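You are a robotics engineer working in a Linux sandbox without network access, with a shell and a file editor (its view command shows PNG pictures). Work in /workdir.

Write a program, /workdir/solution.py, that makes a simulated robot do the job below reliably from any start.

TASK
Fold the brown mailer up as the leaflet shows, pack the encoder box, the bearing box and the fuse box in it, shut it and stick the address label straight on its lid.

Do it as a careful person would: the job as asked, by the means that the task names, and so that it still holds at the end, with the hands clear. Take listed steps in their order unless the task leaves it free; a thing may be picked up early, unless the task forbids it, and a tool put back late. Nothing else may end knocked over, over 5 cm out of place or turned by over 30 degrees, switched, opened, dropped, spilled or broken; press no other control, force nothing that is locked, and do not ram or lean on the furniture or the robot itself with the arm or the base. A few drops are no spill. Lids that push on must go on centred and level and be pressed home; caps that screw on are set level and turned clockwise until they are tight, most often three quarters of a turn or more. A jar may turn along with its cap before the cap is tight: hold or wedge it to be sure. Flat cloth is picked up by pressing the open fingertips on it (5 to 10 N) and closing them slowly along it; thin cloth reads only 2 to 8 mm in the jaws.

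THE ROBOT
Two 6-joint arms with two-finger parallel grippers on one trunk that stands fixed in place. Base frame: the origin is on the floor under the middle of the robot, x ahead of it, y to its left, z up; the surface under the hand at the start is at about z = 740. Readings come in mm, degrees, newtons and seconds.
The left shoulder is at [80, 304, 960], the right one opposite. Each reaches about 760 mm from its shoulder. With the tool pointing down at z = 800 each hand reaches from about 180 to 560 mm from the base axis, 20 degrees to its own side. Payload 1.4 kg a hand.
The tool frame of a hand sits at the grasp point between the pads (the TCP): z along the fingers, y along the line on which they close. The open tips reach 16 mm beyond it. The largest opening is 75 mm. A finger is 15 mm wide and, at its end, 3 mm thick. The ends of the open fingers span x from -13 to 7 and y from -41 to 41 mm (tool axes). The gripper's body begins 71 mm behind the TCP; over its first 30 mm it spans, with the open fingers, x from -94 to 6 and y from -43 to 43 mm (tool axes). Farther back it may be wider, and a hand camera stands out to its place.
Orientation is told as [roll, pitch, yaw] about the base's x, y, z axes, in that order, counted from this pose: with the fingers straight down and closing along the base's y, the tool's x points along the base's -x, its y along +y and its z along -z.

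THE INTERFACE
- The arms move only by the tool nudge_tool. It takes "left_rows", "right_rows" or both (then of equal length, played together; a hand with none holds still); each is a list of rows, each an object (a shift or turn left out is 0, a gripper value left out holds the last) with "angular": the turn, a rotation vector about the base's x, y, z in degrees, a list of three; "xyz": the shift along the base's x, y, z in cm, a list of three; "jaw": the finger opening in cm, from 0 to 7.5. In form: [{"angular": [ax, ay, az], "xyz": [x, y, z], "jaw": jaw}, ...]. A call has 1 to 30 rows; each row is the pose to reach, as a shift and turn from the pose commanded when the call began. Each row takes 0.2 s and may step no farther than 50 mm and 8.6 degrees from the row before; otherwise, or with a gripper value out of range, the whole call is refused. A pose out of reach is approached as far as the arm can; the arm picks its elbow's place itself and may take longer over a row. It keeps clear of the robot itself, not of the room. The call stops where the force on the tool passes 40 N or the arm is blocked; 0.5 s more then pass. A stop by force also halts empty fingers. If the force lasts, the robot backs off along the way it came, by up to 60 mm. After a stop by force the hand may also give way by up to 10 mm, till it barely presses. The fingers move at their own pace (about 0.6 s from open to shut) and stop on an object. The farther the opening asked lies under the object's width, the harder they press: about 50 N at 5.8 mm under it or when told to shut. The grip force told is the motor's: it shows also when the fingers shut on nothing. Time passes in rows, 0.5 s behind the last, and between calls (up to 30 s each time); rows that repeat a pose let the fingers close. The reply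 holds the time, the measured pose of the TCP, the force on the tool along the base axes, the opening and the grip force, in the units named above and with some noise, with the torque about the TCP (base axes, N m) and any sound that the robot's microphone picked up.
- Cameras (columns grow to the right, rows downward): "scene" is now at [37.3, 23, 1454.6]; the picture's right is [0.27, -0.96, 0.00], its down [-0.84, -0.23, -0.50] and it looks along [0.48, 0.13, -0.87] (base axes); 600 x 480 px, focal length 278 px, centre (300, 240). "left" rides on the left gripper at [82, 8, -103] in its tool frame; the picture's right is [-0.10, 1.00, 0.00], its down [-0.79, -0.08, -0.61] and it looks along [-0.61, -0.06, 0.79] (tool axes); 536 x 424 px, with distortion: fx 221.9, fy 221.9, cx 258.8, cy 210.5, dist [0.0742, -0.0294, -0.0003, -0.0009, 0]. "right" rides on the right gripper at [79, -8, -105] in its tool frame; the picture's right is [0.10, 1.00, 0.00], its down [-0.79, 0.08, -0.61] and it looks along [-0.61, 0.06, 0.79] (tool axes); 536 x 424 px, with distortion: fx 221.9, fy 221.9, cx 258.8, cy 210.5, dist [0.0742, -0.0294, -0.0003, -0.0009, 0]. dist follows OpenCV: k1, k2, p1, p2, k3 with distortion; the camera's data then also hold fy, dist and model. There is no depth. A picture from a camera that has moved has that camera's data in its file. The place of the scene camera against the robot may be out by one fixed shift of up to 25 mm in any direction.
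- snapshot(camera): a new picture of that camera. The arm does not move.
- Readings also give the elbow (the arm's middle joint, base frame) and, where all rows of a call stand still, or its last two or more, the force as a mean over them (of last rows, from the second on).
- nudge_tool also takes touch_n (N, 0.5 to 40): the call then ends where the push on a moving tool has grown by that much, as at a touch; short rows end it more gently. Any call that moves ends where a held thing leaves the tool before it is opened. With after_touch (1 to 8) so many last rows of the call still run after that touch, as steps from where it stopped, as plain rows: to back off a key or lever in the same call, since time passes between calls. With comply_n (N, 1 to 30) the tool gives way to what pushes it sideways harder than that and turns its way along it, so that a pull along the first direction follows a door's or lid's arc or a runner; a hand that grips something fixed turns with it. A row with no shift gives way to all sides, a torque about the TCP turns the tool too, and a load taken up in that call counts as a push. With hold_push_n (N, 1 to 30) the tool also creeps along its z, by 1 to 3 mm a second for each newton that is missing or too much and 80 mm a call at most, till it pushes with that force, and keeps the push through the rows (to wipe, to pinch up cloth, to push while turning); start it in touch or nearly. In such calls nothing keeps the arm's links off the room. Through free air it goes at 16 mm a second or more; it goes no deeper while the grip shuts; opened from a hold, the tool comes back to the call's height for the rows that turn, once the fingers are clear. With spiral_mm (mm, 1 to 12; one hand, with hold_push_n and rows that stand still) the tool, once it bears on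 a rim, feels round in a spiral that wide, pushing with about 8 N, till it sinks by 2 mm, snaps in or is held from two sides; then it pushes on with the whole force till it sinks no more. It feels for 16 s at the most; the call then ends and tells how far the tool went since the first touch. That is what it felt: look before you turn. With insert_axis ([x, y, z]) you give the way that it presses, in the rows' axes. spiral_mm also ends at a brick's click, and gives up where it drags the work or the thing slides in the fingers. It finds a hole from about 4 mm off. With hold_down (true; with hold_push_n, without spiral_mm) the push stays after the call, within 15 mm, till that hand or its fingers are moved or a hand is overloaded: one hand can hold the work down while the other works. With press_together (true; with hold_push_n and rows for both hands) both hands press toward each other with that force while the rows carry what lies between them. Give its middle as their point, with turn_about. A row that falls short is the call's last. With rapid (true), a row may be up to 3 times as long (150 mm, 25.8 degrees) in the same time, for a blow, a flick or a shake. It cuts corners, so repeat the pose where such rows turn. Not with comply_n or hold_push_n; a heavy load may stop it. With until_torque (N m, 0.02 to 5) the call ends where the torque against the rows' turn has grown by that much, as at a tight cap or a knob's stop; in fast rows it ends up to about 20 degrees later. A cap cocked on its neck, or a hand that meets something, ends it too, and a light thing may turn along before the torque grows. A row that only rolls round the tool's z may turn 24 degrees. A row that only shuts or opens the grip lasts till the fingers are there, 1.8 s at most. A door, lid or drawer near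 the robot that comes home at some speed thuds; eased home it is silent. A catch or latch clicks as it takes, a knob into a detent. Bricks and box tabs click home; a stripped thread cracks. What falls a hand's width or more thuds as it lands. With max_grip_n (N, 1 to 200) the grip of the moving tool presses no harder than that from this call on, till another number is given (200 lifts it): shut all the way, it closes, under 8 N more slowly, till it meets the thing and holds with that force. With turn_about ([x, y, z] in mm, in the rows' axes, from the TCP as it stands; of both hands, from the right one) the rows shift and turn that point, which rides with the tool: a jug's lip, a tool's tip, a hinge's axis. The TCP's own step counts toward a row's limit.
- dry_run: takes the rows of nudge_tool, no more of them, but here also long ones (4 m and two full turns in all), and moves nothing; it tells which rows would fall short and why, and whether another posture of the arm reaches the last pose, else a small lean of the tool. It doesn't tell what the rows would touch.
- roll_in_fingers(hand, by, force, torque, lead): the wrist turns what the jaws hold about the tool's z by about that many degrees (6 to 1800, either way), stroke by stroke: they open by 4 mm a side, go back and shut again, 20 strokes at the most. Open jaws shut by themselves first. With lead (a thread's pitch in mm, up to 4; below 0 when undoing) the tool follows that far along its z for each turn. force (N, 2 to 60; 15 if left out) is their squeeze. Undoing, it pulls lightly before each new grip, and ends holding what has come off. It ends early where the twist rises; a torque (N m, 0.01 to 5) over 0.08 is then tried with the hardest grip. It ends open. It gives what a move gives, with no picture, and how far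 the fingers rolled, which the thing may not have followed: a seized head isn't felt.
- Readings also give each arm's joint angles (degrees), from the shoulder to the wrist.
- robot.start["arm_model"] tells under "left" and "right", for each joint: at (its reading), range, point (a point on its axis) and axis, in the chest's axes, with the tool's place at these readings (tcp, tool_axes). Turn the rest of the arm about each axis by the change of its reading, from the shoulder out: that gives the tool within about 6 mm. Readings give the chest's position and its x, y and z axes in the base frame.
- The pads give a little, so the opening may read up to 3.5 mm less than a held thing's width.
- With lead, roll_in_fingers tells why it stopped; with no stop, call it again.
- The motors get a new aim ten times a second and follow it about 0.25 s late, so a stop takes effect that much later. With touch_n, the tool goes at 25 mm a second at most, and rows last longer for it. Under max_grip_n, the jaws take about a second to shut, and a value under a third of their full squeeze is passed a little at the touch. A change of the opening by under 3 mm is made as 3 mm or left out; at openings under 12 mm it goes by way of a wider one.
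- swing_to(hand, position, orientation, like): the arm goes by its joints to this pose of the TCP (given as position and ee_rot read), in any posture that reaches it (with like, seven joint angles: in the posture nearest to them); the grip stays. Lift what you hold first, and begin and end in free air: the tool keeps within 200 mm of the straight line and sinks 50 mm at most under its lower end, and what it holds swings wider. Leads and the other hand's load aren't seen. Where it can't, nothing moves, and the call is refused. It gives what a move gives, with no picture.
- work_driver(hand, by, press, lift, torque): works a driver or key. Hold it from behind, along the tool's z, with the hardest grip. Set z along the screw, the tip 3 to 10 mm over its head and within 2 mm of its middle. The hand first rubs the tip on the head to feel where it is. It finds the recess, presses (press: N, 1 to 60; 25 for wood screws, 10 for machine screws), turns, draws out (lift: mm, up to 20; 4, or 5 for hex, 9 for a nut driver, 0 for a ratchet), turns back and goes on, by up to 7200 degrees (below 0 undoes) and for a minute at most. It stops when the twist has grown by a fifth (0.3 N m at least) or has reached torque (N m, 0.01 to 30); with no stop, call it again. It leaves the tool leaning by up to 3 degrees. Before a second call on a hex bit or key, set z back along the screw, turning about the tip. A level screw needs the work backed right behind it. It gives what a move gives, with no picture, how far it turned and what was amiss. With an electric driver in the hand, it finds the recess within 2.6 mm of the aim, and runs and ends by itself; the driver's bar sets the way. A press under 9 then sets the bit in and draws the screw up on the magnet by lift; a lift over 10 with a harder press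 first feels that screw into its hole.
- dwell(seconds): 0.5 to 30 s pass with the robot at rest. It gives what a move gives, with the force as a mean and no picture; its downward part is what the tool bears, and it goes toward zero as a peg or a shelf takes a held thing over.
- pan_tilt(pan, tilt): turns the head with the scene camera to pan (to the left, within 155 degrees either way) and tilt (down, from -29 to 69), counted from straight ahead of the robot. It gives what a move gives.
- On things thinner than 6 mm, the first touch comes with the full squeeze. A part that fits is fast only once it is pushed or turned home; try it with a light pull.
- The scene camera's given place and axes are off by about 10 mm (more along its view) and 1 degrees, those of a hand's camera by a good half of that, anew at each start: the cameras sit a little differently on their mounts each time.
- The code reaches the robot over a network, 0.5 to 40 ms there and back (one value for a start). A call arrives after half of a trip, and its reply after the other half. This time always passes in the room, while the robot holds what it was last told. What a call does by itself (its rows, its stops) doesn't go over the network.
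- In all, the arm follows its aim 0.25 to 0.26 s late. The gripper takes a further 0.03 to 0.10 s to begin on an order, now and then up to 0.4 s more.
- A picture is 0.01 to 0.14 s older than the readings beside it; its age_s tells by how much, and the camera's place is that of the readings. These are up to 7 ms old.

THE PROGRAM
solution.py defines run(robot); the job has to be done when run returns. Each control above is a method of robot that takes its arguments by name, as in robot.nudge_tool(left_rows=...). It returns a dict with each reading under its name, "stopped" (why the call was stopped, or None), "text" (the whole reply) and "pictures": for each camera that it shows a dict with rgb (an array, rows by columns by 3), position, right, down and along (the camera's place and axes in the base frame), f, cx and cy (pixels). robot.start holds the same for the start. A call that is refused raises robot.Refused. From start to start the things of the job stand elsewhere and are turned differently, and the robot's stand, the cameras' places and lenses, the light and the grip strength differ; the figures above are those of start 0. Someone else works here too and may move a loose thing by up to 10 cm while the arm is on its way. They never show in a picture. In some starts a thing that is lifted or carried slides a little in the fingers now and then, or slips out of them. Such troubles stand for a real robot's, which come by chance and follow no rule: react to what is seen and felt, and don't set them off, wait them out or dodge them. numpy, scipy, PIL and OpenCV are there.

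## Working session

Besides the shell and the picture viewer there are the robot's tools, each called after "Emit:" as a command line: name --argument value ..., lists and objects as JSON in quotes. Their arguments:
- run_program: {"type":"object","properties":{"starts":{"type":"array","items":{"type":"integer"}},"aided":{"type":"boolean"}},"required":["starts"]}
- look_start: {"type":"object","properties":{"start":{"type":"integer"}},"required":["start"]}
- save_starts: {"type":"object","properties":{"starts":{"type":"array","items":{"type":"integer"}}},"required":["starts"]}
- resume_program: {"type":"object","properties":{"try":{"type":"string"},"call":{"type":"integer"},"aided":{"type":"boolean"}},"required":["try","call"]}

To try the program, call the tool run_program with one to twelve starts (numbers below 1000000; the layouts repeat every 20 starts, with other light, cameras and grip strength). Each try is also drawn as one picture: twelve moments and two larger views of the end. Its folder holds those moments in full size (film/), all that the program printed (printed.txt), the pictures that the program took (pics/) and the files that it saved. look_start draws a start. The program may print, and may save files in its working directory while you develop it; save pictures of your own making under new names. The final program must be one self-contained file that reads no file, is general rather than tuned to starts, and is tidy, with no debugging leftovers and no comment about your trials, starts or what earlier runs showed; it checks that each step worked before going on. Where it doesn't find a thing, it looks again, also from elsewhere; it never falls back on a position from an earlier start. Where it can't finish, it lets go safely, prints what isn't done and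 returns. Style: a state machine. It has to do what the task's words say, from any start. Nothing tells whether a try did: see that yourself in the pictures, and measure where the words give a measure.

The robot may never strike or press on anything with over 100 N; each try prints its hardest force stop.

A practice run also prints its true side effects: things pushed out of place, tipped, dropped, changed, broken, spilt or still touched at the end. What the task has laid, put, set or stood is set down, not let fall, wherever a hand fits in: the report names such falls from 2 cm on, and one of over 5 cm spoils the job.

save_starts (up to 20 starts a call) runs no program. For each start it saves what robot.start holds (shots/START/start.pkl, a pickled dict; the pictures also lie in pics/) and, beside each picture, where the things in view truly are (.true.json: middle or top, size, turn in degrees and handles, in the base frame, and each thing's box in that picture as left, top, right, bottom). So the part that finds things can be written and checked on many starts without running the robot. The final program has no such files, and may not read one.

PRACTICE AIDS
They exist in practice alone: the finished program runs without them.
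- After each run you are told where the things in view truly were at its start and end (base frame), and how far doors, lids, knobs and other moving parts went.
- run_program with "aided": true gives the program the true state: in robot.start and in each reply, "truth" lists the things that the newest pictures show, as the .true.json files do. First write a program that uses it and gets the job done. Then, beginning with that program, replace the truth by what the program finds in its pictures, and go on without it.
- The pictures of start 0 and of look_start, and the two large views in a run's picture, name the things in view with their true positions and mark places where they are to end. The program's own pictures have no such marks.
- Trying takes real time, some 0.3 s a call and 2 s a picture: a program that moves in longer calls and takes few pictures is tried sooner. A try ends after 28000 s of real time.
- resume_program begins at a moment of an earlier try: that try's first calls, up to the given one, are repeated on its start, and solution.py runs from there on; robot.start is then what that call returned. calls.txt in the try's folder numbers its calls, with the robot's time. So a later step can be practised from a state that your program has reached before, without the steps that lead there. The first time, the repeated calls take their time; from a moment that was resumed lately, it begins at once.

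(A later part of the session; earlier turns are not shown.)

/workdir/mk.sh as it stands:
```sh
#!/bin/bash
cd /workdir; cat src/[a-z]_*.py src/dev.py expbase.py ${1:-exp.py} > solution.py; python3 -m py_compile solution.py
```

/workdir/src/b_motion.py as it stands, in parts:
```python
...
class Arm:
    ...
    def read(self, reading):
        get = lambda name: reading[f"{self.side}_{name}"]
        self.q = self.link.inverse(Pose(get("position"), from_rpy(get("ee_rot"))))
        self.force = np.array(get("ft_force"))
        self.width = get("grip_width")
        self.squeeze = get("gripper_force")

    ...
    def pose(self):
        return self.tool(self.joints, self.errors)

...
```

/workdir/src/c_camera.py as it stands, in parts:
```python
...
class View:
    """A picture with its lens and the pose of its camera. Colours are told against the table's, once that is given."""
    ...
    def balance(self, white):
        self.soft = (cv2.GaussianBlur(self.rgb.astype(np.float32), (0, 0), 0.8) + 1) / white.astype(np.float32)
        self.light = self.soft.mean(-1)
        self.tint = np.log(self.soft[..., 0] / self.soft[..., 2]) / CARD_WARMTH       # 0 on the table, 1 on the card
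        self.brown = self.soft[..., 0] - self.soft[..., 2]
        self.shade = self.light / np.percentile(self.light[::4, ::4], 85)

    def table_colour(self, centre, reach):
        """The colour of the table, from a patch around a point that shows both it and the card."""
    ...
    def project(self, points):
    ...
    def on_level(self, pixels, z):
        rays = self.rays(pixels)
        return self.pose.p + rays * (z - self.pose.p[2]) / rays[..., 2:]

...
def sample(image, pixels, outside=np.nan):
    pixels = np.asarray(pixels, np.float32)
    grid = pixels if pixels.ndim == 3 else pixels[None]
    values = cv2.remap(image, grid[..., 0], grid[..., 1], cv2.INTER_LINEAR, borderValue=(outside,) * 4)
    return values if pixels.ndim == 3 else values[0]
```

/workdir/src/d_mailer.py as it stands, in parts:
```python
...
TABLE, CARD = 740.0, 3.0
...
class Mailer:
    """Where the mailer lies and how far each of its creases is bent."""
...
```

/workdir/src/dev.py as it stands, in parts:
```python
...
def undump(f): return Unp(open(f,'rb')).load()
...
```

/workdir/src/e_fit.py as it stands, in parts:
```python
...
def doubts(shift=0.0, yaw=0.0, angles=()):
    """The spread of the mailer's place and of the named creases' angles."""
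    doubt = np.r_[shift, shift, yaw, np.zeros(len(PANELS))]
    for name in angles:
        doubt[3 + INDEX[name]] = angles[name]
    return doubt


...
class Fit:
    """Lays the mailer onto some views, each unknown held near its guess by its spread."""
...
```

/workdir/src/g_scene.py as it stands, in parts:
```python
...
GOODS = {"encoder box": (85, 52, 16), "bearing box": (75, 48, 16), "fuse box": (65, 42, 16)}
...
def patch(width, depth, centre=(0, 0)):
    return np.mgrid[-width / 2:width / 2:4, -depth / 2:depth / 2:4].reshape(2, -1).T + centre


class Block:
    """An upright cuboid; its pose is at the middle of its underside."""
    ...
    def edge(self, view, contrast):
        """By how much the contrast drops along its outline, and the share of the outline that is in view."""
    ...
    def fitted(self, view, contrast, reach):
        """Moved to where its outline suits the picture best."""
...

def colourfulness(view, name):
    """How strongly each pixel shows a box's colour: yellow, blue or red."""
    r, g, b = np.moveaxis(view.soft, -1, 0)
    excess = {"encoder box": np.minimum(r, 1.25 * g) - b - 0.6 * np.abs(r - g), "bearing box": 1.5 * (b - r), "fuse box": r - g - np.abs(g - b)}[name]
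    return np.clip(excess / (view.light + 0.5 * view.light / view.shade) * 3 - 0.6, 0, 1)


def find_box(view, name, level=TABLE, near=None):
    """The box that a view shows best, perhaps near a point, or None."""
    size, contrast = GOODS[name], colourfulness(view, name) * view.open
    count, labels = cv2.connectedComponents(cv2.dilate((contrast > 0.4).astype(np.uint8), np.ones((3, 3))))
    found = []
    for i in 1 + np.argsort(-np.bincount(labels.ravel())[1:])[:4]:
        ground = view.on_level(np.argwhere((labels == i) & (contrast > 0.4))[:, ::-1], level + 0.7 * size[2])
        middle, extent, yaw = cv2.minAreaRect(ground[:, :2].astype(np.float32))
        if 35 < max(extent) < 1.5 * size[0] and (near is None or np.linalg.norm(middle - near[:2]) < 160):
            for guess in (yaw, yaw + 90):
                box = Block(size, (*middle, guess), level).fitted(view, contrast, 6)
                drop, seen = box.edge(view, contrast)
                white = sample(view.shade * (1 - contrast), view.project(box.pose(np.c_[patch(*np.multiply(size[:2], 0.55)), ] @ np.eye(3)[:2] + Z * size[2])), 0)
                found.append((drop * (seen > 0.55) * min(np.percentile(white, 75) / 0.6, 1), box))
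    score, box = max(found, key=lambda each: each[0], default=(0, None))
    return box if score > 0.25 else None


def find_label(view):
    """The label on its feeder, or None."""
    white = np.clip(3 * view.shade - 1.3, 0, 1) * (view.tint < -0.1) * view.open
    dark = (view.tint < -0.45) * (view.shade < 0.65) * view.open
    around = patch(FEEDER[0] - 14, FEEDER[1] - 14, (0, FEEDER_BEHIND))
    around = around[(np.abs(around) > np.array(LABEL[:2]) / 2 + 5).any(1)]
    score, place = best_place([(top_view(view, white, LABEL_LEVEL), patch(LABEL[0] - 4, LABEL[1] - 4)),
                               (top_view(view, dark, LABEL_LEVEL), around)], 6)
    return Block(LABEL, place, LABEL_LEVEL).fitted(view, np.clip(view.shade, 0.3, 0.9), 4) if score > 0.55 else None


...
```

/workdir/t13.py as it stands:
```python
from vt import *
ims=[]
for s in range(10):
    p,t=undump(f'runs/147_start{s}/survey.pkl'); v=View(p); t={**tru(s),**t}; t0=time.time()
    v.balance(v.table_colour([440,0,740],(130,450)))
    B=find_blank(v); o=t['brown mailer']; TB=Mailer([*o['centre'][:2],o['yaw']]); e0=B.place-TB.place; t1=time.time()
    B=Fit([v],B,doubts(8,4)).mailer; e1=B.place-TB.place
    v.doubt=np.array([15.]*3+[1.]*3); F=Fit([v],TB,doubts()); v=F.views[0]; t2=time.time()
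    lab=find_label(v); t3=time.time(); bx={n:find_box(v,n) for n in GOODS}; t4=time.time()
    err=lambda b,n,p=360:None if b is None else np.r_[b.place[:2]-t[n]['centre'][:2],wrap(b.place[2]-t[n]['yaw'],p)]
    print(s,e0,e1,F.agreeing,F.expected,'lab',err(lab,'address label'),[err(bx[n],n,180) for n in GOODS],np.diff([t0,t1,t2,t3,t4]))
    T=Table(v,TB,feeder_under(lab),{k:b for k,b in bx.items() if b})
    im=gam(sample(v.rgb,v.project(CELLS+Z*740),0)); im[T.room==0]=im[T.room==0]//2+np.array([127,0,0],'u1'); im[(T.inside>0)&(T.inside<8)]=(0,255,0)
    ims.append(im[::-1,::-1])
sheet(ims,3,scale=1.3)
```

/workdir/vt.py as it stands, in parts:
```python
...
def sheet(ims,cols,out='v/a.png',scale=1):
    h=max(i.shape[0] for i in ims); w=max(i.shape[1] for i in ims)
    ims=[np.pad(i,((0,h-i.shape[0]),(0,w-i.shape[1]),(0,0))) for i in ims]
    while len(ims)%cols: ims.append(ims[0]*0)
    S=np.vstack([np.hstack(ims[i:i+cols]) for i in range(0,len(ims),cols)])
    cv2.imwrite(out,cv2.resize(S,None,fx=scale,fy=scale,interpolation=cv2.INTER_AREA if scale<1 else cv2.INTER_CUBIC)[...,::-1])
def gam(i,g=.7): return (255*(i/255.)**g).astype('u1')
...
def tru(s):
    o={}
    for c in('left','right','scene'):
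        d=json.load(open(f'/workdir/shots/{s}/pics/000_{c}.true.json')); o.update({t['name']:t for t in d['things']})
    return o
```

```bash
cd /workdir; cat old/exp_pack.py old/exp_shut.py old/exp_label.py; cat vt.py ck.py; ls runs | tail -30
```

```text
SEEN={}
def boxes(rig):
    t=truth(rig.robot.last); M=now(rig).pose
    return ' '.join(f"{k[:3]}{M.inv()(v['centre'])} y{wrap(v['yaw']-M.yaw,180):.0f} t{v['tilt']}" for k,v in t.items() if k in BOXES and np.linalg.norm(M.inv()(v['centre']))<200)
def pack(rig,name,level,low):
    L=rig.left; t=SEEN[name]; w=BOXES[name][1]
    az=np.degrees(np.arctan2(*(np.array(t['centre'])-L.link.root)[1::-1])); B=flat_pose(*t['centre'][:2],740,az+wrap(t['yaw']-az,180))
    for lean in range(0,41,3):
        R=tool_axes([sind(lean),0,-cosd(lean)],-X); G=Pose(np.array([0,0,8])-R@TIP,R); P=B*G
        if min(L.margin(P),L.margin(P.shifted(Z*50)))>4: break
    print(name,'lean',lean)
    rig.reach(L,P.shifted(Z*50),75); rig.go(L,P,settle=1,mm=15)
    rig.play({L:[Step(P,w+6)]*2}); rig.play({L:[Step(P,0)]},3,max_grip_n=15); print('picked',L.width,L.squeeze)
    rig.go(L,P.shifted(Z*50),mm=25)
    m=now(rig); T=m.pose*Pose([0,3,level])*G
    W=m.pose*Pose([-190,-20,105])*G
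    rig.reach(L,W)
    rig.go(L,T.shifted(Z*(100-level)),mm=30,settle=1); rig.look(L)
    rig.go(L,T.shifted(Z*(low+25)),mm=12,settle=1); print(boxes(rig))
    for k in (10,5,0): rig.go(L,T.shifted(Z*(low+k)),mm=5,settle=2); print(boxes(rig),L.force)
    P=L.goal; rig.play({L:[Step(P,L.width+6)]*2+line(P,T.shifted(Z*(100-level)),mm=12)},max_grip_n=200); rig.look(L); print(boxes(rig))
    rig.go(L,W)
def main(robot):
    robot,rig,*_=resume(robot); L,R=rig.left,rig.right
    TOUCH.append(1); m=now(rig)
    SEEN.update({'encoder box':dict(centre=[578,373,748],yaw=28),'bearing box':dict(centre=[576,457,748],yaw=180),'fuse box':dict(centre=[293,559,748],yaw=-154)})
    SEEN.update({k:v for k,v in truth(robot.snapshot(camera='scene')).items() if k in BOXES})
    pack(rig,'encoder box',0,8); pack(rig,'bearing box',16,-1); pack(rig,'fuse box',32,-1)
    park(rig,L); done(rig,'packed')
def shut(rig, mailer):
    bench = Bench(rig, mailer, (0, HALF_DEPTH), Y, -X, 28)
    def astride(lid, tuck, push=0.0, alone=1, gap=0.0, front=40, back=36, opening=None):
        ridge = np.array([0, WALL]) + (TUCK_HINGE - LID_HINGE) * ray(90 + lid)
        on_tuck = ridge + front * ray(90 + lid + tuck) + (CARD / 2 + gap) * ray(lid + tuck)
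        on_lid = ridge - back * ray(90 + lid) + CARD / 2 * ray(lid)
        span = on_tuck - on_lid
        lean, width = min(np.degrees(np.arctan2(span[1], span[0])), np.interp(lid, (-60, -10), (20, 36))), min(np.linalg.norm(span) + 25 * alone, 70)
        force = push * ray(180 + lid + tuck * alone)
        if opening: return bench.step(on_lid, opening[0], opening[1], OUTER, opening[1], push * ray(180 + lid))
        return bench.step(on_tuck, lean, width, INNER, width, force)
    lid, tuck = mailer['lid'], mailer['tuck']
    s = astride(lid, tuck, gap=20)
    rig.reach(rig.left, s.pose, s.jaw); bench.play([s, astride(lid, tuck, gap=10)])
    keys = [(lid, tuck, 0, 1), (-35, 74, 1.5, 1), (-20, 90, 2.5, 1), (-12, 108, 3, 1), (-8, 120, 3.5, 1), (-4, 124, .3, 0), (15, 124, 0, 0), (36, 124, 0, 0), (48, 124, .3, 0), (60, 122, .5, 0)]
    for a, b in zip(keys, keys[1:]): bench.play([astride(*row) for row in blend([a, b], 4)])
    keys = [(60, .5, -26, 42), (63, 2, -20, 50), (67, 2.5, -10, 62), (74, 2.5, 0, 74), (84, 3, 0, 74), (90, 4, 0, 74)]
    for a, b in zip(keys, keys[1:]): bench.play([astride(l, 100, f, opening=(lean, w)) for l, f, lean, w in blend([a, b], 3)])
    for f in (8, 12): bench.play([astride(90, 90, f, opening=(0, 74))], 2)
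    bench.rise(60); print(state(rig))
def ease_wing(rig, m, s, to):
    def on(a, gap=0, push=0):
        return touch(m.bent({("wing", s): a}).frame(("wing", s)), (s*(WING_HINGE+48), LID_HINGE+50), leaning(m, -10, -15), 1, gap, push)
    a=m["wing", s]; rig.reach(rig.left, on(a, 15).pose.shifted(40*Z), 0); rig.go(rig.left, on(a, 15).pose, mm=15)
    for t in to:
        rig.play({rig.left: [on(a, 5)]+[on(x, push=.6) for x in np.linspace(a, t, 4)]}, 2); rig.play({rig.left: [on(a, 8)]}, 3)
        if now(rig)["wing", s] < 93: break
    rig.go(rig.left, rig.left.goal.shifted(40*Z))
def main(robot):
    robot,rig,*_=resume(robot); L,R=rig.left,rig.right
    TOUCH.append(1); m=now(rig)
    shut(rig,m)
    park(rig,L); done(rig,'shut')
def lab(rig):
    t=truth(rig.robot.last).get('address label'); M=now(rig).pose
    return t and f"label {M.inv()(t['centre'])} y{wrap(t['yaw']-M.yaw):.1f} t{t['tilt']} { {k:v for k,v in t.items() if k not in ('centre','yaw','tilt','name','box','size')} }"
def main(robot):
    robot,rig,*_=resume(robot); L,R=rig.left,rig.right
    m=now(rig); cs=-1
    top=WALL-1
    def at(v,z,tilt=48,jaw=None,w=0):
        A=m.pose.R@tool_axes([0,sind(tilt),-cosd(tilt)],cs*X)
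        return Step(Pose(m.pose([20,v,top+z])+m.pose.R@[0,cosd(tilt),sind(tilt)]*w/2-A@TIP,A),jaw)
    for a in (45,40,34,26,16,6):
        rig.play({R:line(R.goal,at(34-57*cosd(a),57*sind(a)).pose,mm=4)},2); print(lab(rig))
    rig.look(R); robot.snapshot(camera='scene')
    press(rig,L,m.pose([20,15,top]),leaning(m,18,-25),5); print(lab(rig)); done(rig,'held')
    rig.play({R:[at(-23,6,jaw=w,w=w) for w in (5,10,14)]},2); print(lab(rig))
    for k in (10,20,30,45):
        rig.play({R:line(R.goal,at(-23-k,6,w=14).pose,mm=5)},2); print(lab(rig))
    rig.look(R); rig.go(R,R.goal.shifted(40*Z)); let_go(rig,L); park(rig); done(rig,'laid'); print(lab(rig))
from solution import *
import json,time,sys
def lv(f):
    f=f.replace('.png','').replace('.json',''); d=json.load(open(f+'.json')); d['rgb']=cv2.imread(f+'.png')[...,::-1].copy(); return View(d)
def last(k=-1): return sorted(glob.glob('/workdir/runs/*'))[k]
def sheet(ims,cols,out='v/a.png',scale=1):
    h=max(i.shape[0] for i in ims); w=max(i.shape[1] for i in ims)
    ims=[np.pad(i,((0,h-i.shape[0]),(0,w-i.shape[1]),(0,0))) for i in ims]
    while len(ims)%cols: ims.append(ims[0]*0)
    S=np.vstack([np.hstack(ims[i:i+cols]) for i in range(0,len(ims),cols)])
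    cv2.imwrite(out,cv2.resize(S,None,fx=scale,fy=scale,interpolation=cv2.INTER_AREA if scale<1 else cv2.INTER_CUBIC)[...,::-1])
def gam(i,g=.7): return (255*(i/255.)**g).astype('u1')
def pic(f,crop=(130,90,470,360)):
    im=gam(cv2.imread(f)[...,::-1])
    if 'scene' in f: im=cv2.resize(im[crop[1]:crop[3],crop[0]:crop[2]],(536,424),interpolation=cv2.INTER_CUBIC)
    else: im=im[::-1,::-1]
    im=np.ascontiguousarray(im); cv2.putText(im,os.path.basename(f)[:-4],(4,416),0,.55,(255,255,0),2); return im
if __name__=='__main__':
    # vt.py run from to [cols] [scale]
    a=sys.argv; d=last() if a[1]=='.' else glob.glob(f'/workdir/runs/{a[1]}*')[0]
    fs=[f for f in sorted(glob.glob(d+'/pics/*.png'),key=lambda f:int(os.path.basename(f).split('_')[0])) if int(a[2])<=int(os.path.basename(f).split('_')[0])<=int(a[3])]
    print(len(fs)); sheet([pic(f) for f in fs],int(a[4]) if len(a)>4 else 3,scale=float(a[5]) if len(a)>5 else .8)
def tru(s):
    o={}
    for c in('left','right','scene'):
        d=json.load(open(f'/workdir/shots/{s}/pics/000_{c}.true.json')); o.update({t['name']:t for t in d['things']})
    return o
from vt import *
def load(run,name):
    f=glob.glob(f'/workdir/runs/{run}_*/ck_*_{name}.pkl')[0]; rig=undump(f)[4][0]; return rig
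127_start4
128_start4
129_start4
130_start4
131_start4
132_start4
133_start4
134_start4
135_start4
136_start4
137_start4
138_start4
139_start4
140_start4
141_start4
142_start4
143_start4
144_start4
145_start4
146_start4
147_start0
147_start1
147_start2
147_start3
147_start4
147_start5
147_start6
147_start7
147_start8
147_start9
```

```bash
cd /workdir; python3 t13.py
```

```text
0 [2. 2. 1.] [4.2 2.8 0.3] 344 410 lab [-1.   0.5  0. ] [None, array([ 1.3,  2.2, -0.6]), None] [0.2 0.1 0.3 0.1]
1 [-22.   0.   0.] [-16.1  -1.3  -0.6] 394 409 lab [ 1.  -0.5 -1. ] [array([ 0.5, -2. ,  8.5]), array([ 1.8,  0.5, -0.2]), None] [0.2 0.1 0.3 0.1]
2 [-19.  13.   1.] [-13.2  11.9   0.2] 399 400 lab [4.4 2.8 0.4] [None, array([ 1.9, -1.5,  0.5]), None] [0.2 0.1 0.3 0. ]
3 [-22.   9.   1.] [-15.9  11.1  -0.2] 398 403 lab [-1.  -1.2 -0.5] [None, array([ 1.1, -0.5,  0.7]), None] [0.2 0.1 0.3 0. ]
4 [-1.  6. -2.] [-6.7  2.5  1. ] 403 405 lab [-2.5  1.2 -0.4] [array([ 6.1,  2.1, -1.1]), array([6.1, 1.9, 0.5]), None] [0.2 0.1 0.3 0.1]
5 [ 18. -13.   0.] [ 15.9 -12.7  -0.3] 393 404 lab [3.  0.8 1.2] [None, array([-1. , -0.2,  1. ]), None] [0.2 0.1 0.3 0.1]
6 [-3.  7.  1.] [-1.   3.8  0. ] 384 412 lab [-1.4  1.  -1.5] [None, array([ 2.8,  0.9, -0.5]), None] [0.2 0.1 0.3 0.1]
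7 [-9. -3. -3.] [-5.9 -4.7 -0.4] 380 405 lab [-1.   1.2  0.8] [None, array([1. , 1. , 0.4]), None] [0.2 0.1 0.3 0.1]
8 [-4. 19. -2.] [ 1.5 20.5 -1.4] 375 408 lab [0.  1.2 0.5] [array([-1.4,  0.2,  0.4]), array([ 0.4, -0.4, -0.3]), None] [0.2 0.1 0.3 0.1]
9 [ 13. -10.   1.] [10.6 -4.9 -1.3] 359 405 lab [-1.9  0.4 -1.4] [array([-0.4,  1.9,  0.5]), array([2.5, 2.6, 0.4]), None] [0.2 0.1 0.3 0.1]
```

```bash
cd /workdir; cat > t14.py <<'E'
from vt import *
ims=[]
for s in range(10):
    p,t=undump(f'runs/147_start{s}/survey.pkl'); v=View(p); t={**tru(s),**t}
    v.balance(v.table_colour([440,0,740],(130,450)))
    o=t['brown mailer']; TB=Mailer([*o['centre'][:2],o['yaw']])
    v.doubt=np.array([15.]*3+[1.]*3); F=Fit([v],TB,doubts()); v=F.views[0]
    row=[]
    for n in GOODS:
        c=v.project(np.array(t[n]['centre'],float)).astype(int)
        im=cv2.resize(cv2.getRectSubPix(v.rgb,(44,44),tuple(map(float,c))),None,fx=3,fy=3,interpolation=cv2.INTER_NEAREST)
        k=cv2.resize(cv2.getRectSubPix((colourfulness(v,n)*255).astype('u1'),(44,44),tuple(map(float,c))),None,fx=3,fy=3,interpolation=cv2.INTER_NEAREST)
        ims+= [gam(im),np.dstack([k]*3)]
    if s<3:
        for n in GOODS:
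            c=v.project(np.array(t[n]['centre'],float)).astype(int); P=v.soft[c[1]-16:c[1]+16,c[0]-16:c[0]+16].reshape(-1,3); k=colourfulness(v,n)[c[1]-16:c[1]+16,c[0]-16:c[0]+16].ravel(); print(n,P[np.argsort(-k)[:20]].mean(0),np.percentile(v.light,85))
        print('card',v.soft[tuple(v.project(TB.pose.p).astype(int)[::-1])])
sheet(ims,12,scale=1)
E
python3 t14.py
```

```text
encoder box [111.9  92.   28.3] 151.51419
bearing box [ 56.5  81.9 131.5] 151.51419
fuse box [101.6  39.1  36.5] 151.51419
card [167.4 148.7 124.6]
encoder box [126.5 107.5  44.8] 142.09901
bearing box [ 59.8  81.2 124.9] 142.09901
fuse box [151.4 101.9 103.5] 142.09901
card [164.5 145.8 123.1]
encoder box [93.2 78.9 34.2] 119.79069
bearing box [ 43.6  63.4 101. ] 119.79069
fuse box [94.6 52.2 48.1] 119.79069
card [145.8 130.2 109.5]
```

View /workdir/v/a.png

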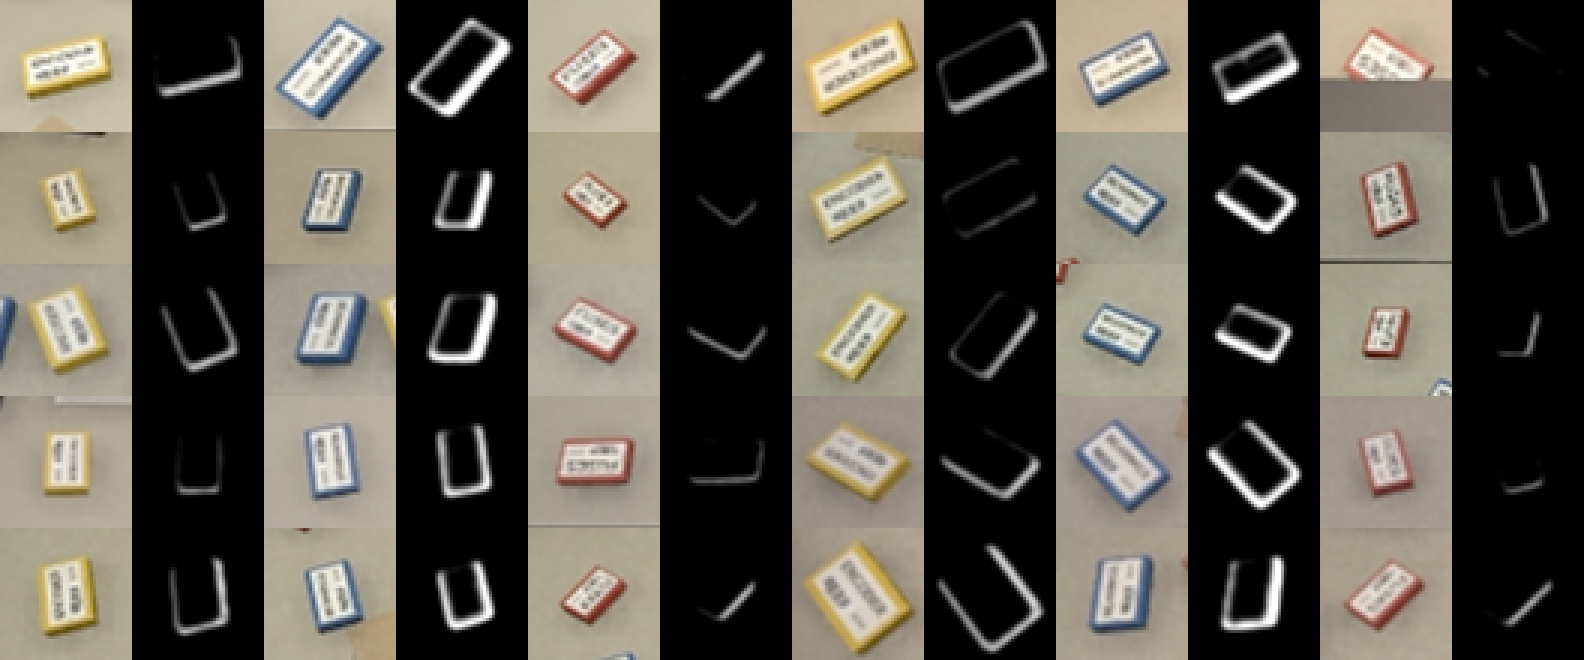

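```bash
cd /workdir; python3 - <<'E'
import re
s=open('src/g_scene.py').read()
a=s.index('def colourfulness'); b=s.index('def find_label')
s=s[:a]+'''def colourfulness(view, name):
    """How strongly each pixel shows a box's colour: yellow, blue or red. Table and card show none of them."""
    r, g, b = np.moveaxis(view.soft * (view.shade / view.light / (0.4 + 0.6 * view.shade))[..., None], -1, 0)
    yellow, red = (g - b) - 1.3 * np.abs(r - g), (r - g) - 0.8 * np.abs(g - b)
    excess = {"encoder box": 1.3 * yellow, "bearing box": 0.6 * (b - r), "fuse box": red}[name]
    return np.clip(excess * 5 - 0.15, 0, 1)


def find_box(view, name, level=TABLE, near=None):
    """The box that a view shows best, perhaps near a point, or None."""
    size, contrast = GOODS[name], colourfulness(view, name) * view.open
    count, labels = cv2.connectedComponents(cv2.dilate((contrast > 0.3).astype(np.uint8), np.ones((3, 3))))
    sticker = np.c_[patch(0.55 * size[0], 0.55 * size[1]), ] @ np.eye(3)[:2] + Z * size[2]
    found = []
    for i in 1 + np.argsort(-np.bincount(labels.ravel())[1:])[:6]:
        ground = view.on_level(np.argwhere((labels == i) & (contrast > 0.3))[:, ::-1], level + 0.7 * size[2])
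        middle, extent, yaw = cv2.minAreaRect(ground[:, :2].astype(np.float32))
        if 35 < max(extent) < 1.5 * size[0] and (near is None or np.linalg.norm(middle - near[:2]) < 160):
            for guess in (yaw, yaw + 90):
                box = Block(size, (*middle, guess), level).fitted(view, contrast, 6)
                drop, seen = box.edge(view, contrast)
                white = sample(view.shade * (1 - contrast), view.project(box.pose(sticker)), 0)
                found.append((drop * (seen > 0.55) * min(np.percentile(white, 75) / 0.6, 1), box))
    score, box = max(found, key=lambda each: each[0], default=(0, None))
    if box: box.score = score
    return box if score > 0.2 else None


'''+s[b:]
s=s.replace('np.c_[patch(0.55 * size[0], 0.55 * size[1]), ] @','patch(0.55 * size[0], 0.55 * size[1]) @')
open('src/g_scene.py','w').write(s)
E
./mk.sh; sed -i 's/^    err=.*/    err=lambda b,n,p=360:None if b is None else np.r_[b.place[:2]-t[n]["centre"][:2],wrap(b.place[2]-t[n]["yaw"],p),10*getattr(b,"score",0)]/' t13.py; python3 t13.py; python3 t14.py >/dev/null
```

```text
0 [2. 2. 1.] [4.2 2.8 0.3] 344 410 lab [-1.   0.5  0.   0. ] [array([ 1.8,  1.3, -0.5,  8. ]), array([ 1. ,  1.8, -0.8,  8.4]), array([0.7, 2.9, 0.1, 6.5])] [0.2 0.1 0.3 0.2]
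1 [-22.   0.   0.] [-16.1  -1.3  -0.6] 394 409 lab [ 1.  -0.5 -1.   0. ] [array([ 1.6, -0.7,  0.6,  8.9]), None, array([2.6, 1. , 2. , 4.7])] [0.2 0.1 0.3 0.1]
2 [-19.  13.   1.] [-13.2  11.9   0.2] 399 400 lab [4.4 2.8 0.4 0. ] [array([ 1.3, -0.7, -1.7,  6.2]), None, array([ 2.1, -1.1,  1.7,  6.6])] [0.2 0.1 0.3 0.1]
3 [-22.   9.   1.] [-15.9  11.1  -0.2] 398 403 lab [-1.  -1.2 -0.5  0. ] [array([ 1.3,  1.1, -0.6,  7.7]), array([ 0.8, -0.7,  0.8,  8. ]), array([ 1.6,  0.4, -0.2,  7.7])] [0.2 0.1 0.3 0.1]
4 [-1.  6. -2.] [-6.7  2.5  1. ] 403 405 lab [-2.5  1.2 -0.4  0. ] [array([ 4.3,  1.2, -1.6,  7. ]), None, array([4.2, 0.4, 0.1, 7.3])] [0.2 0.1 0.3 0.1]
5 [ 18. -13.   0.] [ 15.9 -12.7  -0.3] 393 404 lab [3.  0.8 1.2 0. ] [array([-2.1, -0.8,  0. ,  7.7]), array([-1.1, -0.5,  1.3,  8.3]), array([-0.7,  1.9,  0.2,  6.8])] [0.2 0.1 0.3 0.2]
6 [-3.  7.  1.] [-1.   3.8  0. ] 384 412 lab [-1.4  1.  -1.5  0. ] [array([ 3.7,  0.9, -1.5,  6.5]), array([ 2.3,  0.9, -0.5,  7.6]), array([ 2.4,  1.6, -1.2,  7.8])] [0.2 0.1 0.3 0.1]
7 [-9. -3. -3.] [-5.9 -4.7 -0.4] 380 405 lab [-1.   1.2  0.8  0. ] [array([1.1, 0.6, 0.4, 7.1]), None, array([ 0.7,  0.6, -3.7,  5.2])] [0.2 0.1 0.3 0.2]
8 [-4. 19. -2.] [ 1.5 20.5 -1.4] 375 408 lab [0.  1.2 0.5 0. ] [array([-0.2,  0.5, -0.2,  7.2]), array([-0.3, -0.8, -0.3,  7.7]), array([1.6, 1.9, 1.7, 6.8])] [0.2 0.1 0.3 0.2]
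9 [ 13. -10.   1.] [10.6 -4.9 -1.3] 359 405 lab [-1.9  0.4 -1.4  0. ] [array([-0.3,  1.7,  0.6,  7.7]), array([1.1, 2. , 0.1, 7.9]), array([2.1, 2.6, 2.4, 6. ])] [0.2 0.1 0.3 0.1]
```

View /workdir/v/a.png

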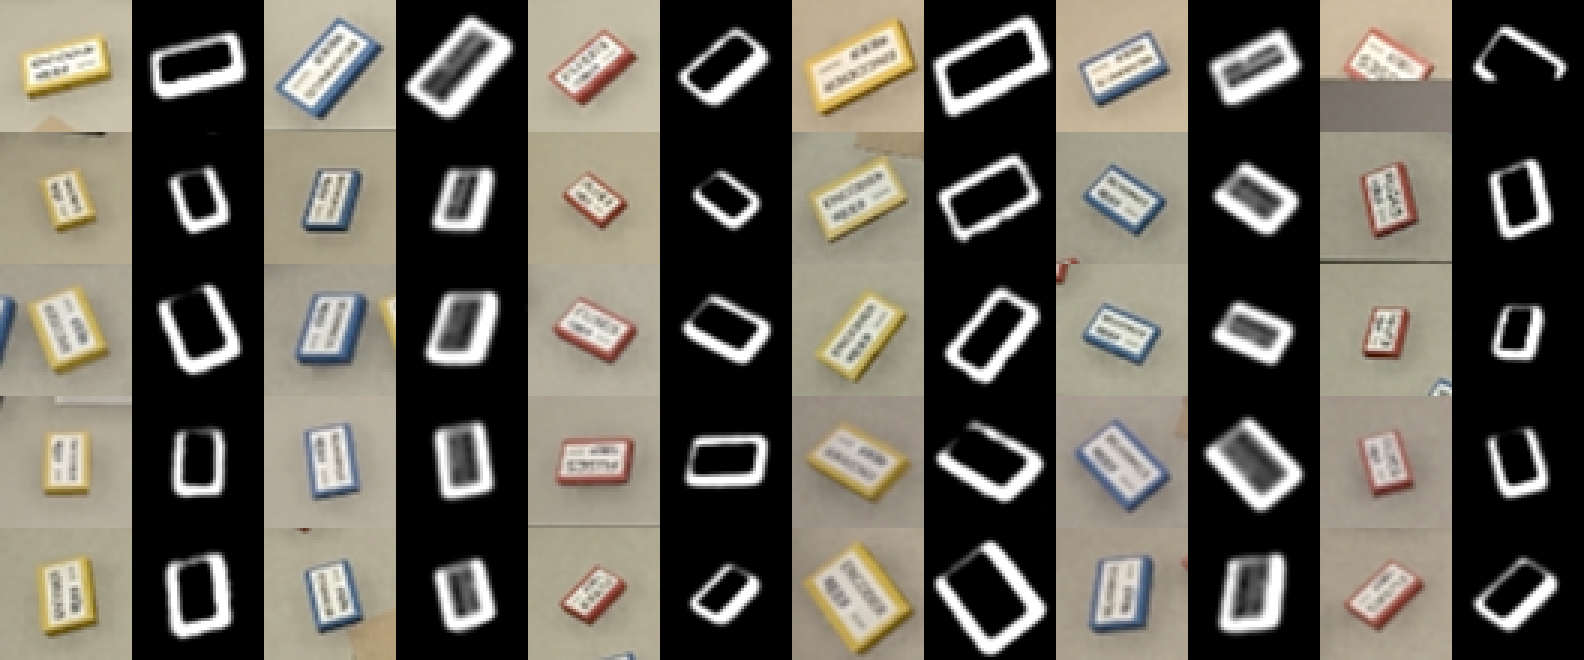

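```bash
cd /workdir; python3 - <<'E'
s=open('src/g_scene.py').read()
s=s.replace('"bearing box": 0.6 * (b - r)','"bearing box": 0.75 * (b - r) - 0.12 * (r + b) / 2')
s=s.replace('''    for i in 1 + np.argsort(-np.bincount(labels.ravel())[1:])[:6]:
''','''    for i in 1 + np.nonzero(np.bincount(labels.ravel())[1:] > 60)[0]:
''').replace("    count, labels = cv2.connectedComponents(cv2.dilate((contrast > 0.3).astype(np.uint8), np.ones((3, 3))))","    labels = cv2.connectedComponents(cv2.dilate((contrast > 0.3).astype(np.uint8), np.ones((3, 3))))[1]")
open('src/g_scene.py','w').write(s)
E
./mk.sh; python3 t13.py | cut -d']' -f3-
```

```text
 344 410 lab [-1.   0.5  0.   0. ] [array([ 1.8,  1.3, -0.5,  8. ]), array([ 0.8,  1.8, -0.7,  8. ]), array([0.7, 2.9, 0.1, 6.5])] [0.2 0.1 0.3 0.1]
 394 409 lab [ 1.  -0.5 -1.   0. ] [array([ 1.6, -0.7,  0.6,  8.9]), array([ 1. , -0.1, -1.7,  6.8]), array([2.6, 1. , 2. , 4.7])] [0.2 0.1 0.3 0.1]
 399 400 lab [4.4 2.8 0.4 0. ] [array([ 1.3, -0.7, -1.7,  6.2]), array([ 0.4, -1.7,  0.2,  6.7]), array([ 2.1, -1.1,  1.7,  6.6])] [0.2 0.1 0.3 0.1]
 398 403 lab [-1.  -1.2 -0.5  0. ] [array([ 1.3,  1.1, -0.6,  7.7]), array([ 1.2, -0.5,  0.8,  7.8]), array([ 1.6,  0.4, -0.2,  7.7])] [0.2 0.1 0.3 0.3]
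 403 405 lab [-2.5  1.2 -0.4  0. ] [array([ 4.3,  1.2, -1.6,  7. ]), array([5.7, 1.3, 0.6, 6.9]), array([4.2, 0.4, 0.1, 7.3])] [0.2 0.1 0.3 0.1]
 393 404 lab [3.  0.8 1.2 0. ] [array([-2.1, -0.8,  0. ,  7.7]), array([-1.1, -0.4,  1.1,  7.6]), array([-0.7,  1.9,  0.2,  6.8])] [0.2 0.1 0.3 0.5]
 384 412 lab [-1.4  1.  -1.5  0. ] [array([ 3.7,  0.9, -1.5,  6.5]), array([ 2.5,  1. , -0.3,  6.9]), array([ 2.4,  1.6, -1.2,  7.8])] [0.2 0.1 0.3 0.1]
 380 405 lab [-1.   1.2  0.8  0. ] [array([1.1, 0.6, 0.4, 7.1]), array([0.4, 0.4, 1. , 7.5]), array([ 0.7,  0.6, -3.7,  5.2])] [0.2 0.1 0.3 0.1]
 375 408 lab [0.  1.2 0.5 0. ] [array([-0.2,  0.5, -0.2,  7.2]), array([-0.1, -0.6,  0.1,  7.1]), array([1.6, 1.9, 1.7, 6.8])] [0.2 0.1 0.3 0.5]
 359 405 lab [-1.9  0.4 -1.4  0. ] [array([-0.3,  1.7,  0.6,  7.7]), array([1.7, 2.2, 0.5, 6.7]), array([2.1, 2.6, 2.4, 6. ])] [0.2 0.1 0.3 0.1]
```

View /workdir/v/a.png

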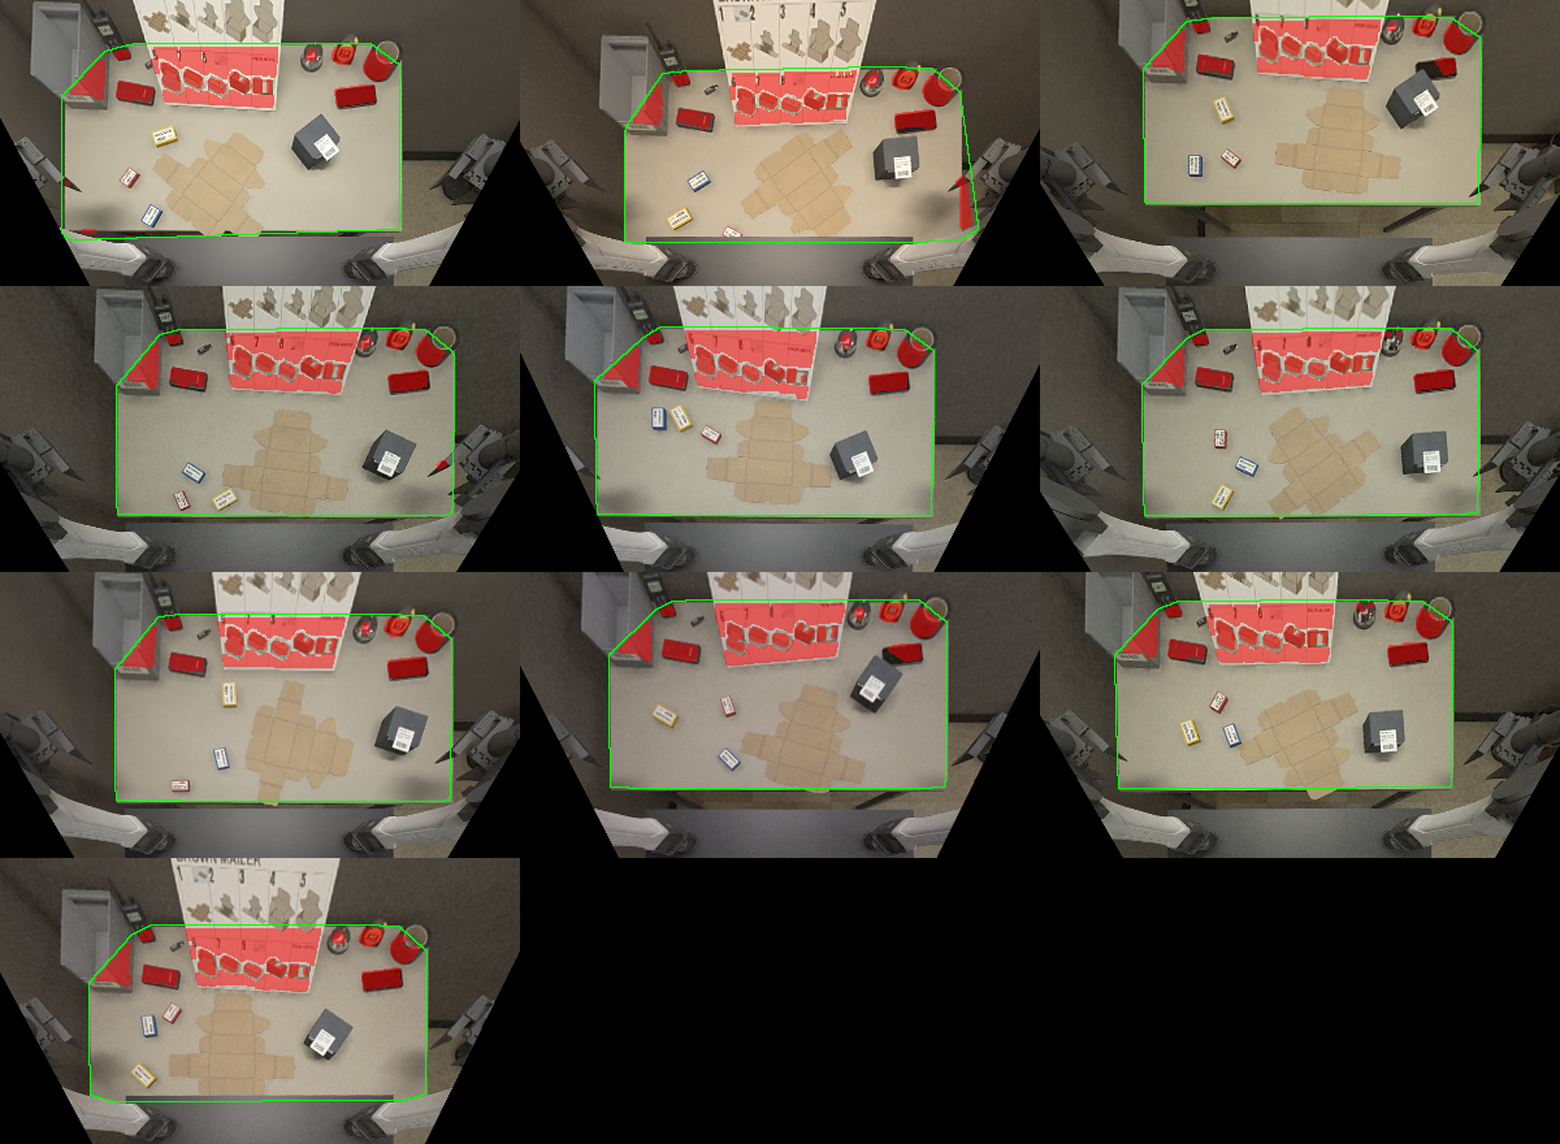

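```bash
cd /workdir; grep -h '^##' runs/1[0-4]*/printed.txt runs/09*/printed.txt | awk '!s[$2]++ || s[$2]<3' | cut -c1-190 | head -70; ls old
```

```text
## turned M[412.  89. -90.] F=53 B=54 T=20
## ears M[408.  90. -88.] F=46 B=76 T=20 Lfe=54 Lbe=14 Lw=-1 Ro=1 Rbe=-2
## curled M[408.  90. -88.] F=46 B=44 T=20 Lo=2 Li=38 Lfe=54 Lbe=13 Lw=-1 Ro=1 Rbe=-1
## closed M[408.  90. -88.] F=46 B=44 T=20 Lo=1 Li=37 Lfe=54 Lbe=13 Lw=-1 Ro=1 Rbe=-1
## ears M[412.  89. -90.] F=50 B=53 T=20 Lfe=51 Lbe=52
## curled M[411.  89. -90.] F=44 B=44 T=20 Lo=51 Lt=51 Li=21 Lfe=58 Lbe=58
## closed M[412.  88. -91.] F=44 B=46 T=20 Lo=52 Lt=51 Li=36 Lfe=58 Lbe=59
## turned M[406.  94.  91.] F=44 B=44 T=20 Lo=87 Lt=83 Li=97 Lfe=87 Lbe=87
## cracked M[407.  89.  91.] F=46 B=51 T=20 Lo=90 Lt=83 Li=97 Lfe=89 Lbe=89 Ri=18 Rfe=52 Rbe=54
## cracked M[407.  89.  91.] F=45 B=51 T=20 Lo=90 Lt=83 Li=97 Lfe=89 Lbe=89 Ri=9 Rfe=52 Rbe=54
## yaw0 M[376.  64.   0.] F=45 B=51 T=20 Lo=88 Lt=84 Li=95 Lfe=88 Lbe=88 Ro=88 Rt=89 Ri=90 Rfe=88 Rbe=88
## back M[384. -31.   4.] t29 F=45 B=58 Lid=49 T=-32 Lo=89 Lt=85 Li=95 Lfe=88 Lbe=89 Ro=88 Rt=89 Ri=90 Rfe=88 Rbe=89
## formed M[386.   9.   1.] F=45 B=58 Lid=49 T=-32 Lo=89 Lt=85 Li=95 Lfe=88 Lbe=89 Ro=88 Rt=89 Ri=90 Rfe=88 Rbe=89
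## back M[377.  46.   5.] F=45 B=78 Lid=2 T=20 Lo=90 Lt=86 Li=93 Lfe=89 Lbe=89 Ro=88 Rt=89 Ri=89 Rfe=88 Rbe=89
## formed M[375.  56.   2.] F=78 B=91 Lid=2 T=20 Lo=90 Lt=86 Li=93 Lfe=89 Lbe=89 Ro=88 Rt=89 Ri=89 Rfe=89 Rbe=89
## x M[391. -50.  -3.] F=91 B=91 Lid=3 T=20 Lo=90 Lt=86 Li=93 Lfe=89 Lbe=89 Ro=88 Rt=88 Ri=92 Rfe=89 Rbe=89
## x M[375.  57.   3.] t5 F=91 B=91 Lid=3 T=22 Lo=90 Lt=86 Li=93 Lfe=89 Lbe=89 Ro=90 Rt=88 Ri=92 Rfe=89 Rbe=89
## lidback M[375.  58.   2.] F=91 B=89 Lid=-34 T=14 Lo=90 Lt=92 Li=93 Lfe=89 Lbe=89 Ro=88 Rt=88 Ri=92 Rfe=89 Rbe=89
## w1 M[374.  58.   3.] t1 F=91 B=91 Lid=-6 T=20 Lo=90 Lt=94 Li=93 Lfe=89 Lbe=89 Lw=1 Ro=88 Rt=88 Ri=91 Rfe=89 Rbe=89
## w1 M[385.  52.  -1.] F=91 B=91 Lid=4 T=21 Lo=90 Lt=92 Li=93 Lfe=89 Lbe=89 Lw=22 Ro=88 Rt=88 Ri=92 Rfe=89 Rbe=89
## held M[398.  39.  90.] F=90 B=91 Lid=4 T=20 Lo=90 Lt=87 Li=92 Lfe=89 Lbe=89 Ro=90 Rt=88 Ri=92 Rfe=89 Rbe=89
## pinched M[407.  36.  90.] F=91 B=89 Lid=2 T=19 Lo=90 Lt=87 Li=92 Lfe=89 Lbe=89 Ro=90 Rt=88 Ri=92 Rfe=89 Rbe=89 Rw=92
## lifted M[407.  36.  90.] F=91 B=89 Lid=2 T=19 Lo=90 Lt=87 Li=92 Lfe=89 Lbe=89 Ro=90 Rt=88 Ri=92 Rfe=89 Rbe=89 Rw=92
## t1 M[388.  32. -74.] t1 F=90 B=91 Lid=4 T=20 Lo=90 Lt=87 Li=93 Lfe=89 Lbe=89 Ro=88 Rt=88 Ri=92 Rfe=89 Rbe=89
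## t2 M[ 394.   -9. -105.] t2 F=90 B=89 Lid=3 T=19 Lo=90 Lt=87 Li=93 Lfe=89 Lbe=89 Ro=90 Rt=88 Ri=92 Rfe=89 Rbe=89 Rw=86
## t1 M[383.  40. -83.] t1 F=90 B=91 Lid=4 T=20 Lo=90 Lt=87 Li=93 Lfe=89 Lbe=89 Ro=90 Rt=88 Ri=92 Rfe=89 Rbe=89
## t2 M[380.  73. -88.] F=90 B=89 Lid=2 T=19 Lo=90 Lt=87 Li=92 Lfe=89 Lbe=89 Ro=90 Rt=88 Ri=92 Rfe=89 Rbe=89 Rw=92
## w2 M[381.  72. -89.] F=89 B=89 Lid=2 T=19 Lo=90 Lt=87 Li=92 Lfe=89 Lbe=89 Lw=91 Ro=90 Rt=88 Ri=92 Rfe=89 Rbe=89 Rw=92
## t3 M[378.  40. -47.] t4 F=87 B=89 Lid=4 T=19 Lo=90 Lt=88 Li=92 Lfe=89 Lbe=89 Lw=91 Ro=90 Rt=88 Ri=91 Rfe=89 Rbe=89 Rw=92
## w2 M[386.  71. -90.] F=89 B=89 Lid=-13 T=19 Lo=90 Lt=88 Li=92 Lfe=89 Lbe=89 Lw=98 Ro=90 Rt=88 Ri=91 Rfe=89 Rbe=89 Rw=92
## t3 M[360.  36. -44.] F=91 B=89 Lid=-13 T=19 Lo=90 Lt=88 Li=92 Lfe=89 Lbe=89 Lw=98 Ro=90 Rt=88 Ri=91 Rfe=89 Rbe=89 Rw=92
## bent M[377.  50. -50.] F=89 B=89 Lid=-56 T=64 Lo=90 Lt=88 Li=91 Lfe=89 Lbe=89 Lw=99 Ro=90 Rt=89 Ri=91 Rfe=89 Rbe=89 Rw=91
## open M[377.  50. -50.] F=89 B=89 Lid=-56 T=64 Lo=90 Lt=88 Li=91 Lfe=89 Lbe=89 Lw=99 Ro=90 Rt=89 Ri=91 Rfe=89 Rbe=89 Rw=91
## packed M[378.  55. -50.] F=89 B=89 Lid=-62 T=64 Lo=90 Lt=89 Li=91 Lfe=89 Lbe=89 Lw=99 Ro=90 Rt=89 Ri=91 Rfe=89 Rbe=89 Rw=86
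## shut M[384.  58. -47.] F=91 B=91 Lid=45 T=55 Lo=90 Lt=89 Li=91 Lfe=89 Lbe=89 Lw=99 Ro=90 Rt=89 Ri=90 Rfe=89 Rbe=89 Rw=89
## shut M[378.  50. -49.] F=91 B=91 Lid=43 T=57 Lo=90 Lt=89 Li=91 Lfe=89 Lbe=89 Lw=99 Ro=90 Rt=89 Ri=90 Rfe=89 Rbe=89 Rw=89
## eased M[378.  55. -50.] F=89 B=89 Lid=-62 T=64 Lo=90 Lt=89 Li=91 Lfe=89 Lbe=89 Lw=87 Ro=90 Rt=89 Ri=91 Rfe=89 Rbe=89 Rw=86
## over M[377.  56. -50.] F=89 B=91 Lid=91 T=88 Lo=90 Lt=89 Li=91 Lfe=89 Lbe=89 Lw=89 Ro=90 Rt=89 Ri=90 Rfe=89 Rbe=89 Rw=89
## held M[377.  56. -50.] F=89 B=91 Lid=92 T=88 Lo=90 Lt=89 Li=91 Lfe=89 Lbe=89 Lw=89 Ro=90 Rt=89 Ri=90 Rfe=89 Rbe=89 Rw=89
## laid M[377.  55. -50.] F=89 B=91 Lid=92 T=88 Lo=90 Lt=89 Li=91 Lfe=89 Lbe=89 Lw=89 Ro=90 Rt=89 Ri=90 Rfe=89 Rbe=89 Rw=89
## dragged M[290.  65. -91.] 
## dragged M[364.  13.  -3.] 
## tc M[365.   8.  -3.] T=18
## tuck M[364.   8.  -3.] T=93
## front M[375.  64.   0.] F=38 B=37 Lid=3 T=20
## front M[375.  64.   0.] F=53 B=41 Lid=2 T=20
a_geom.py
b_motion.py
c_camera.py
d_blank.py
d_old.py
dev.py
exp_label.py
exp_pack.py
exp_shut.py
expbase1.py
expbase_146.py
src_146
```

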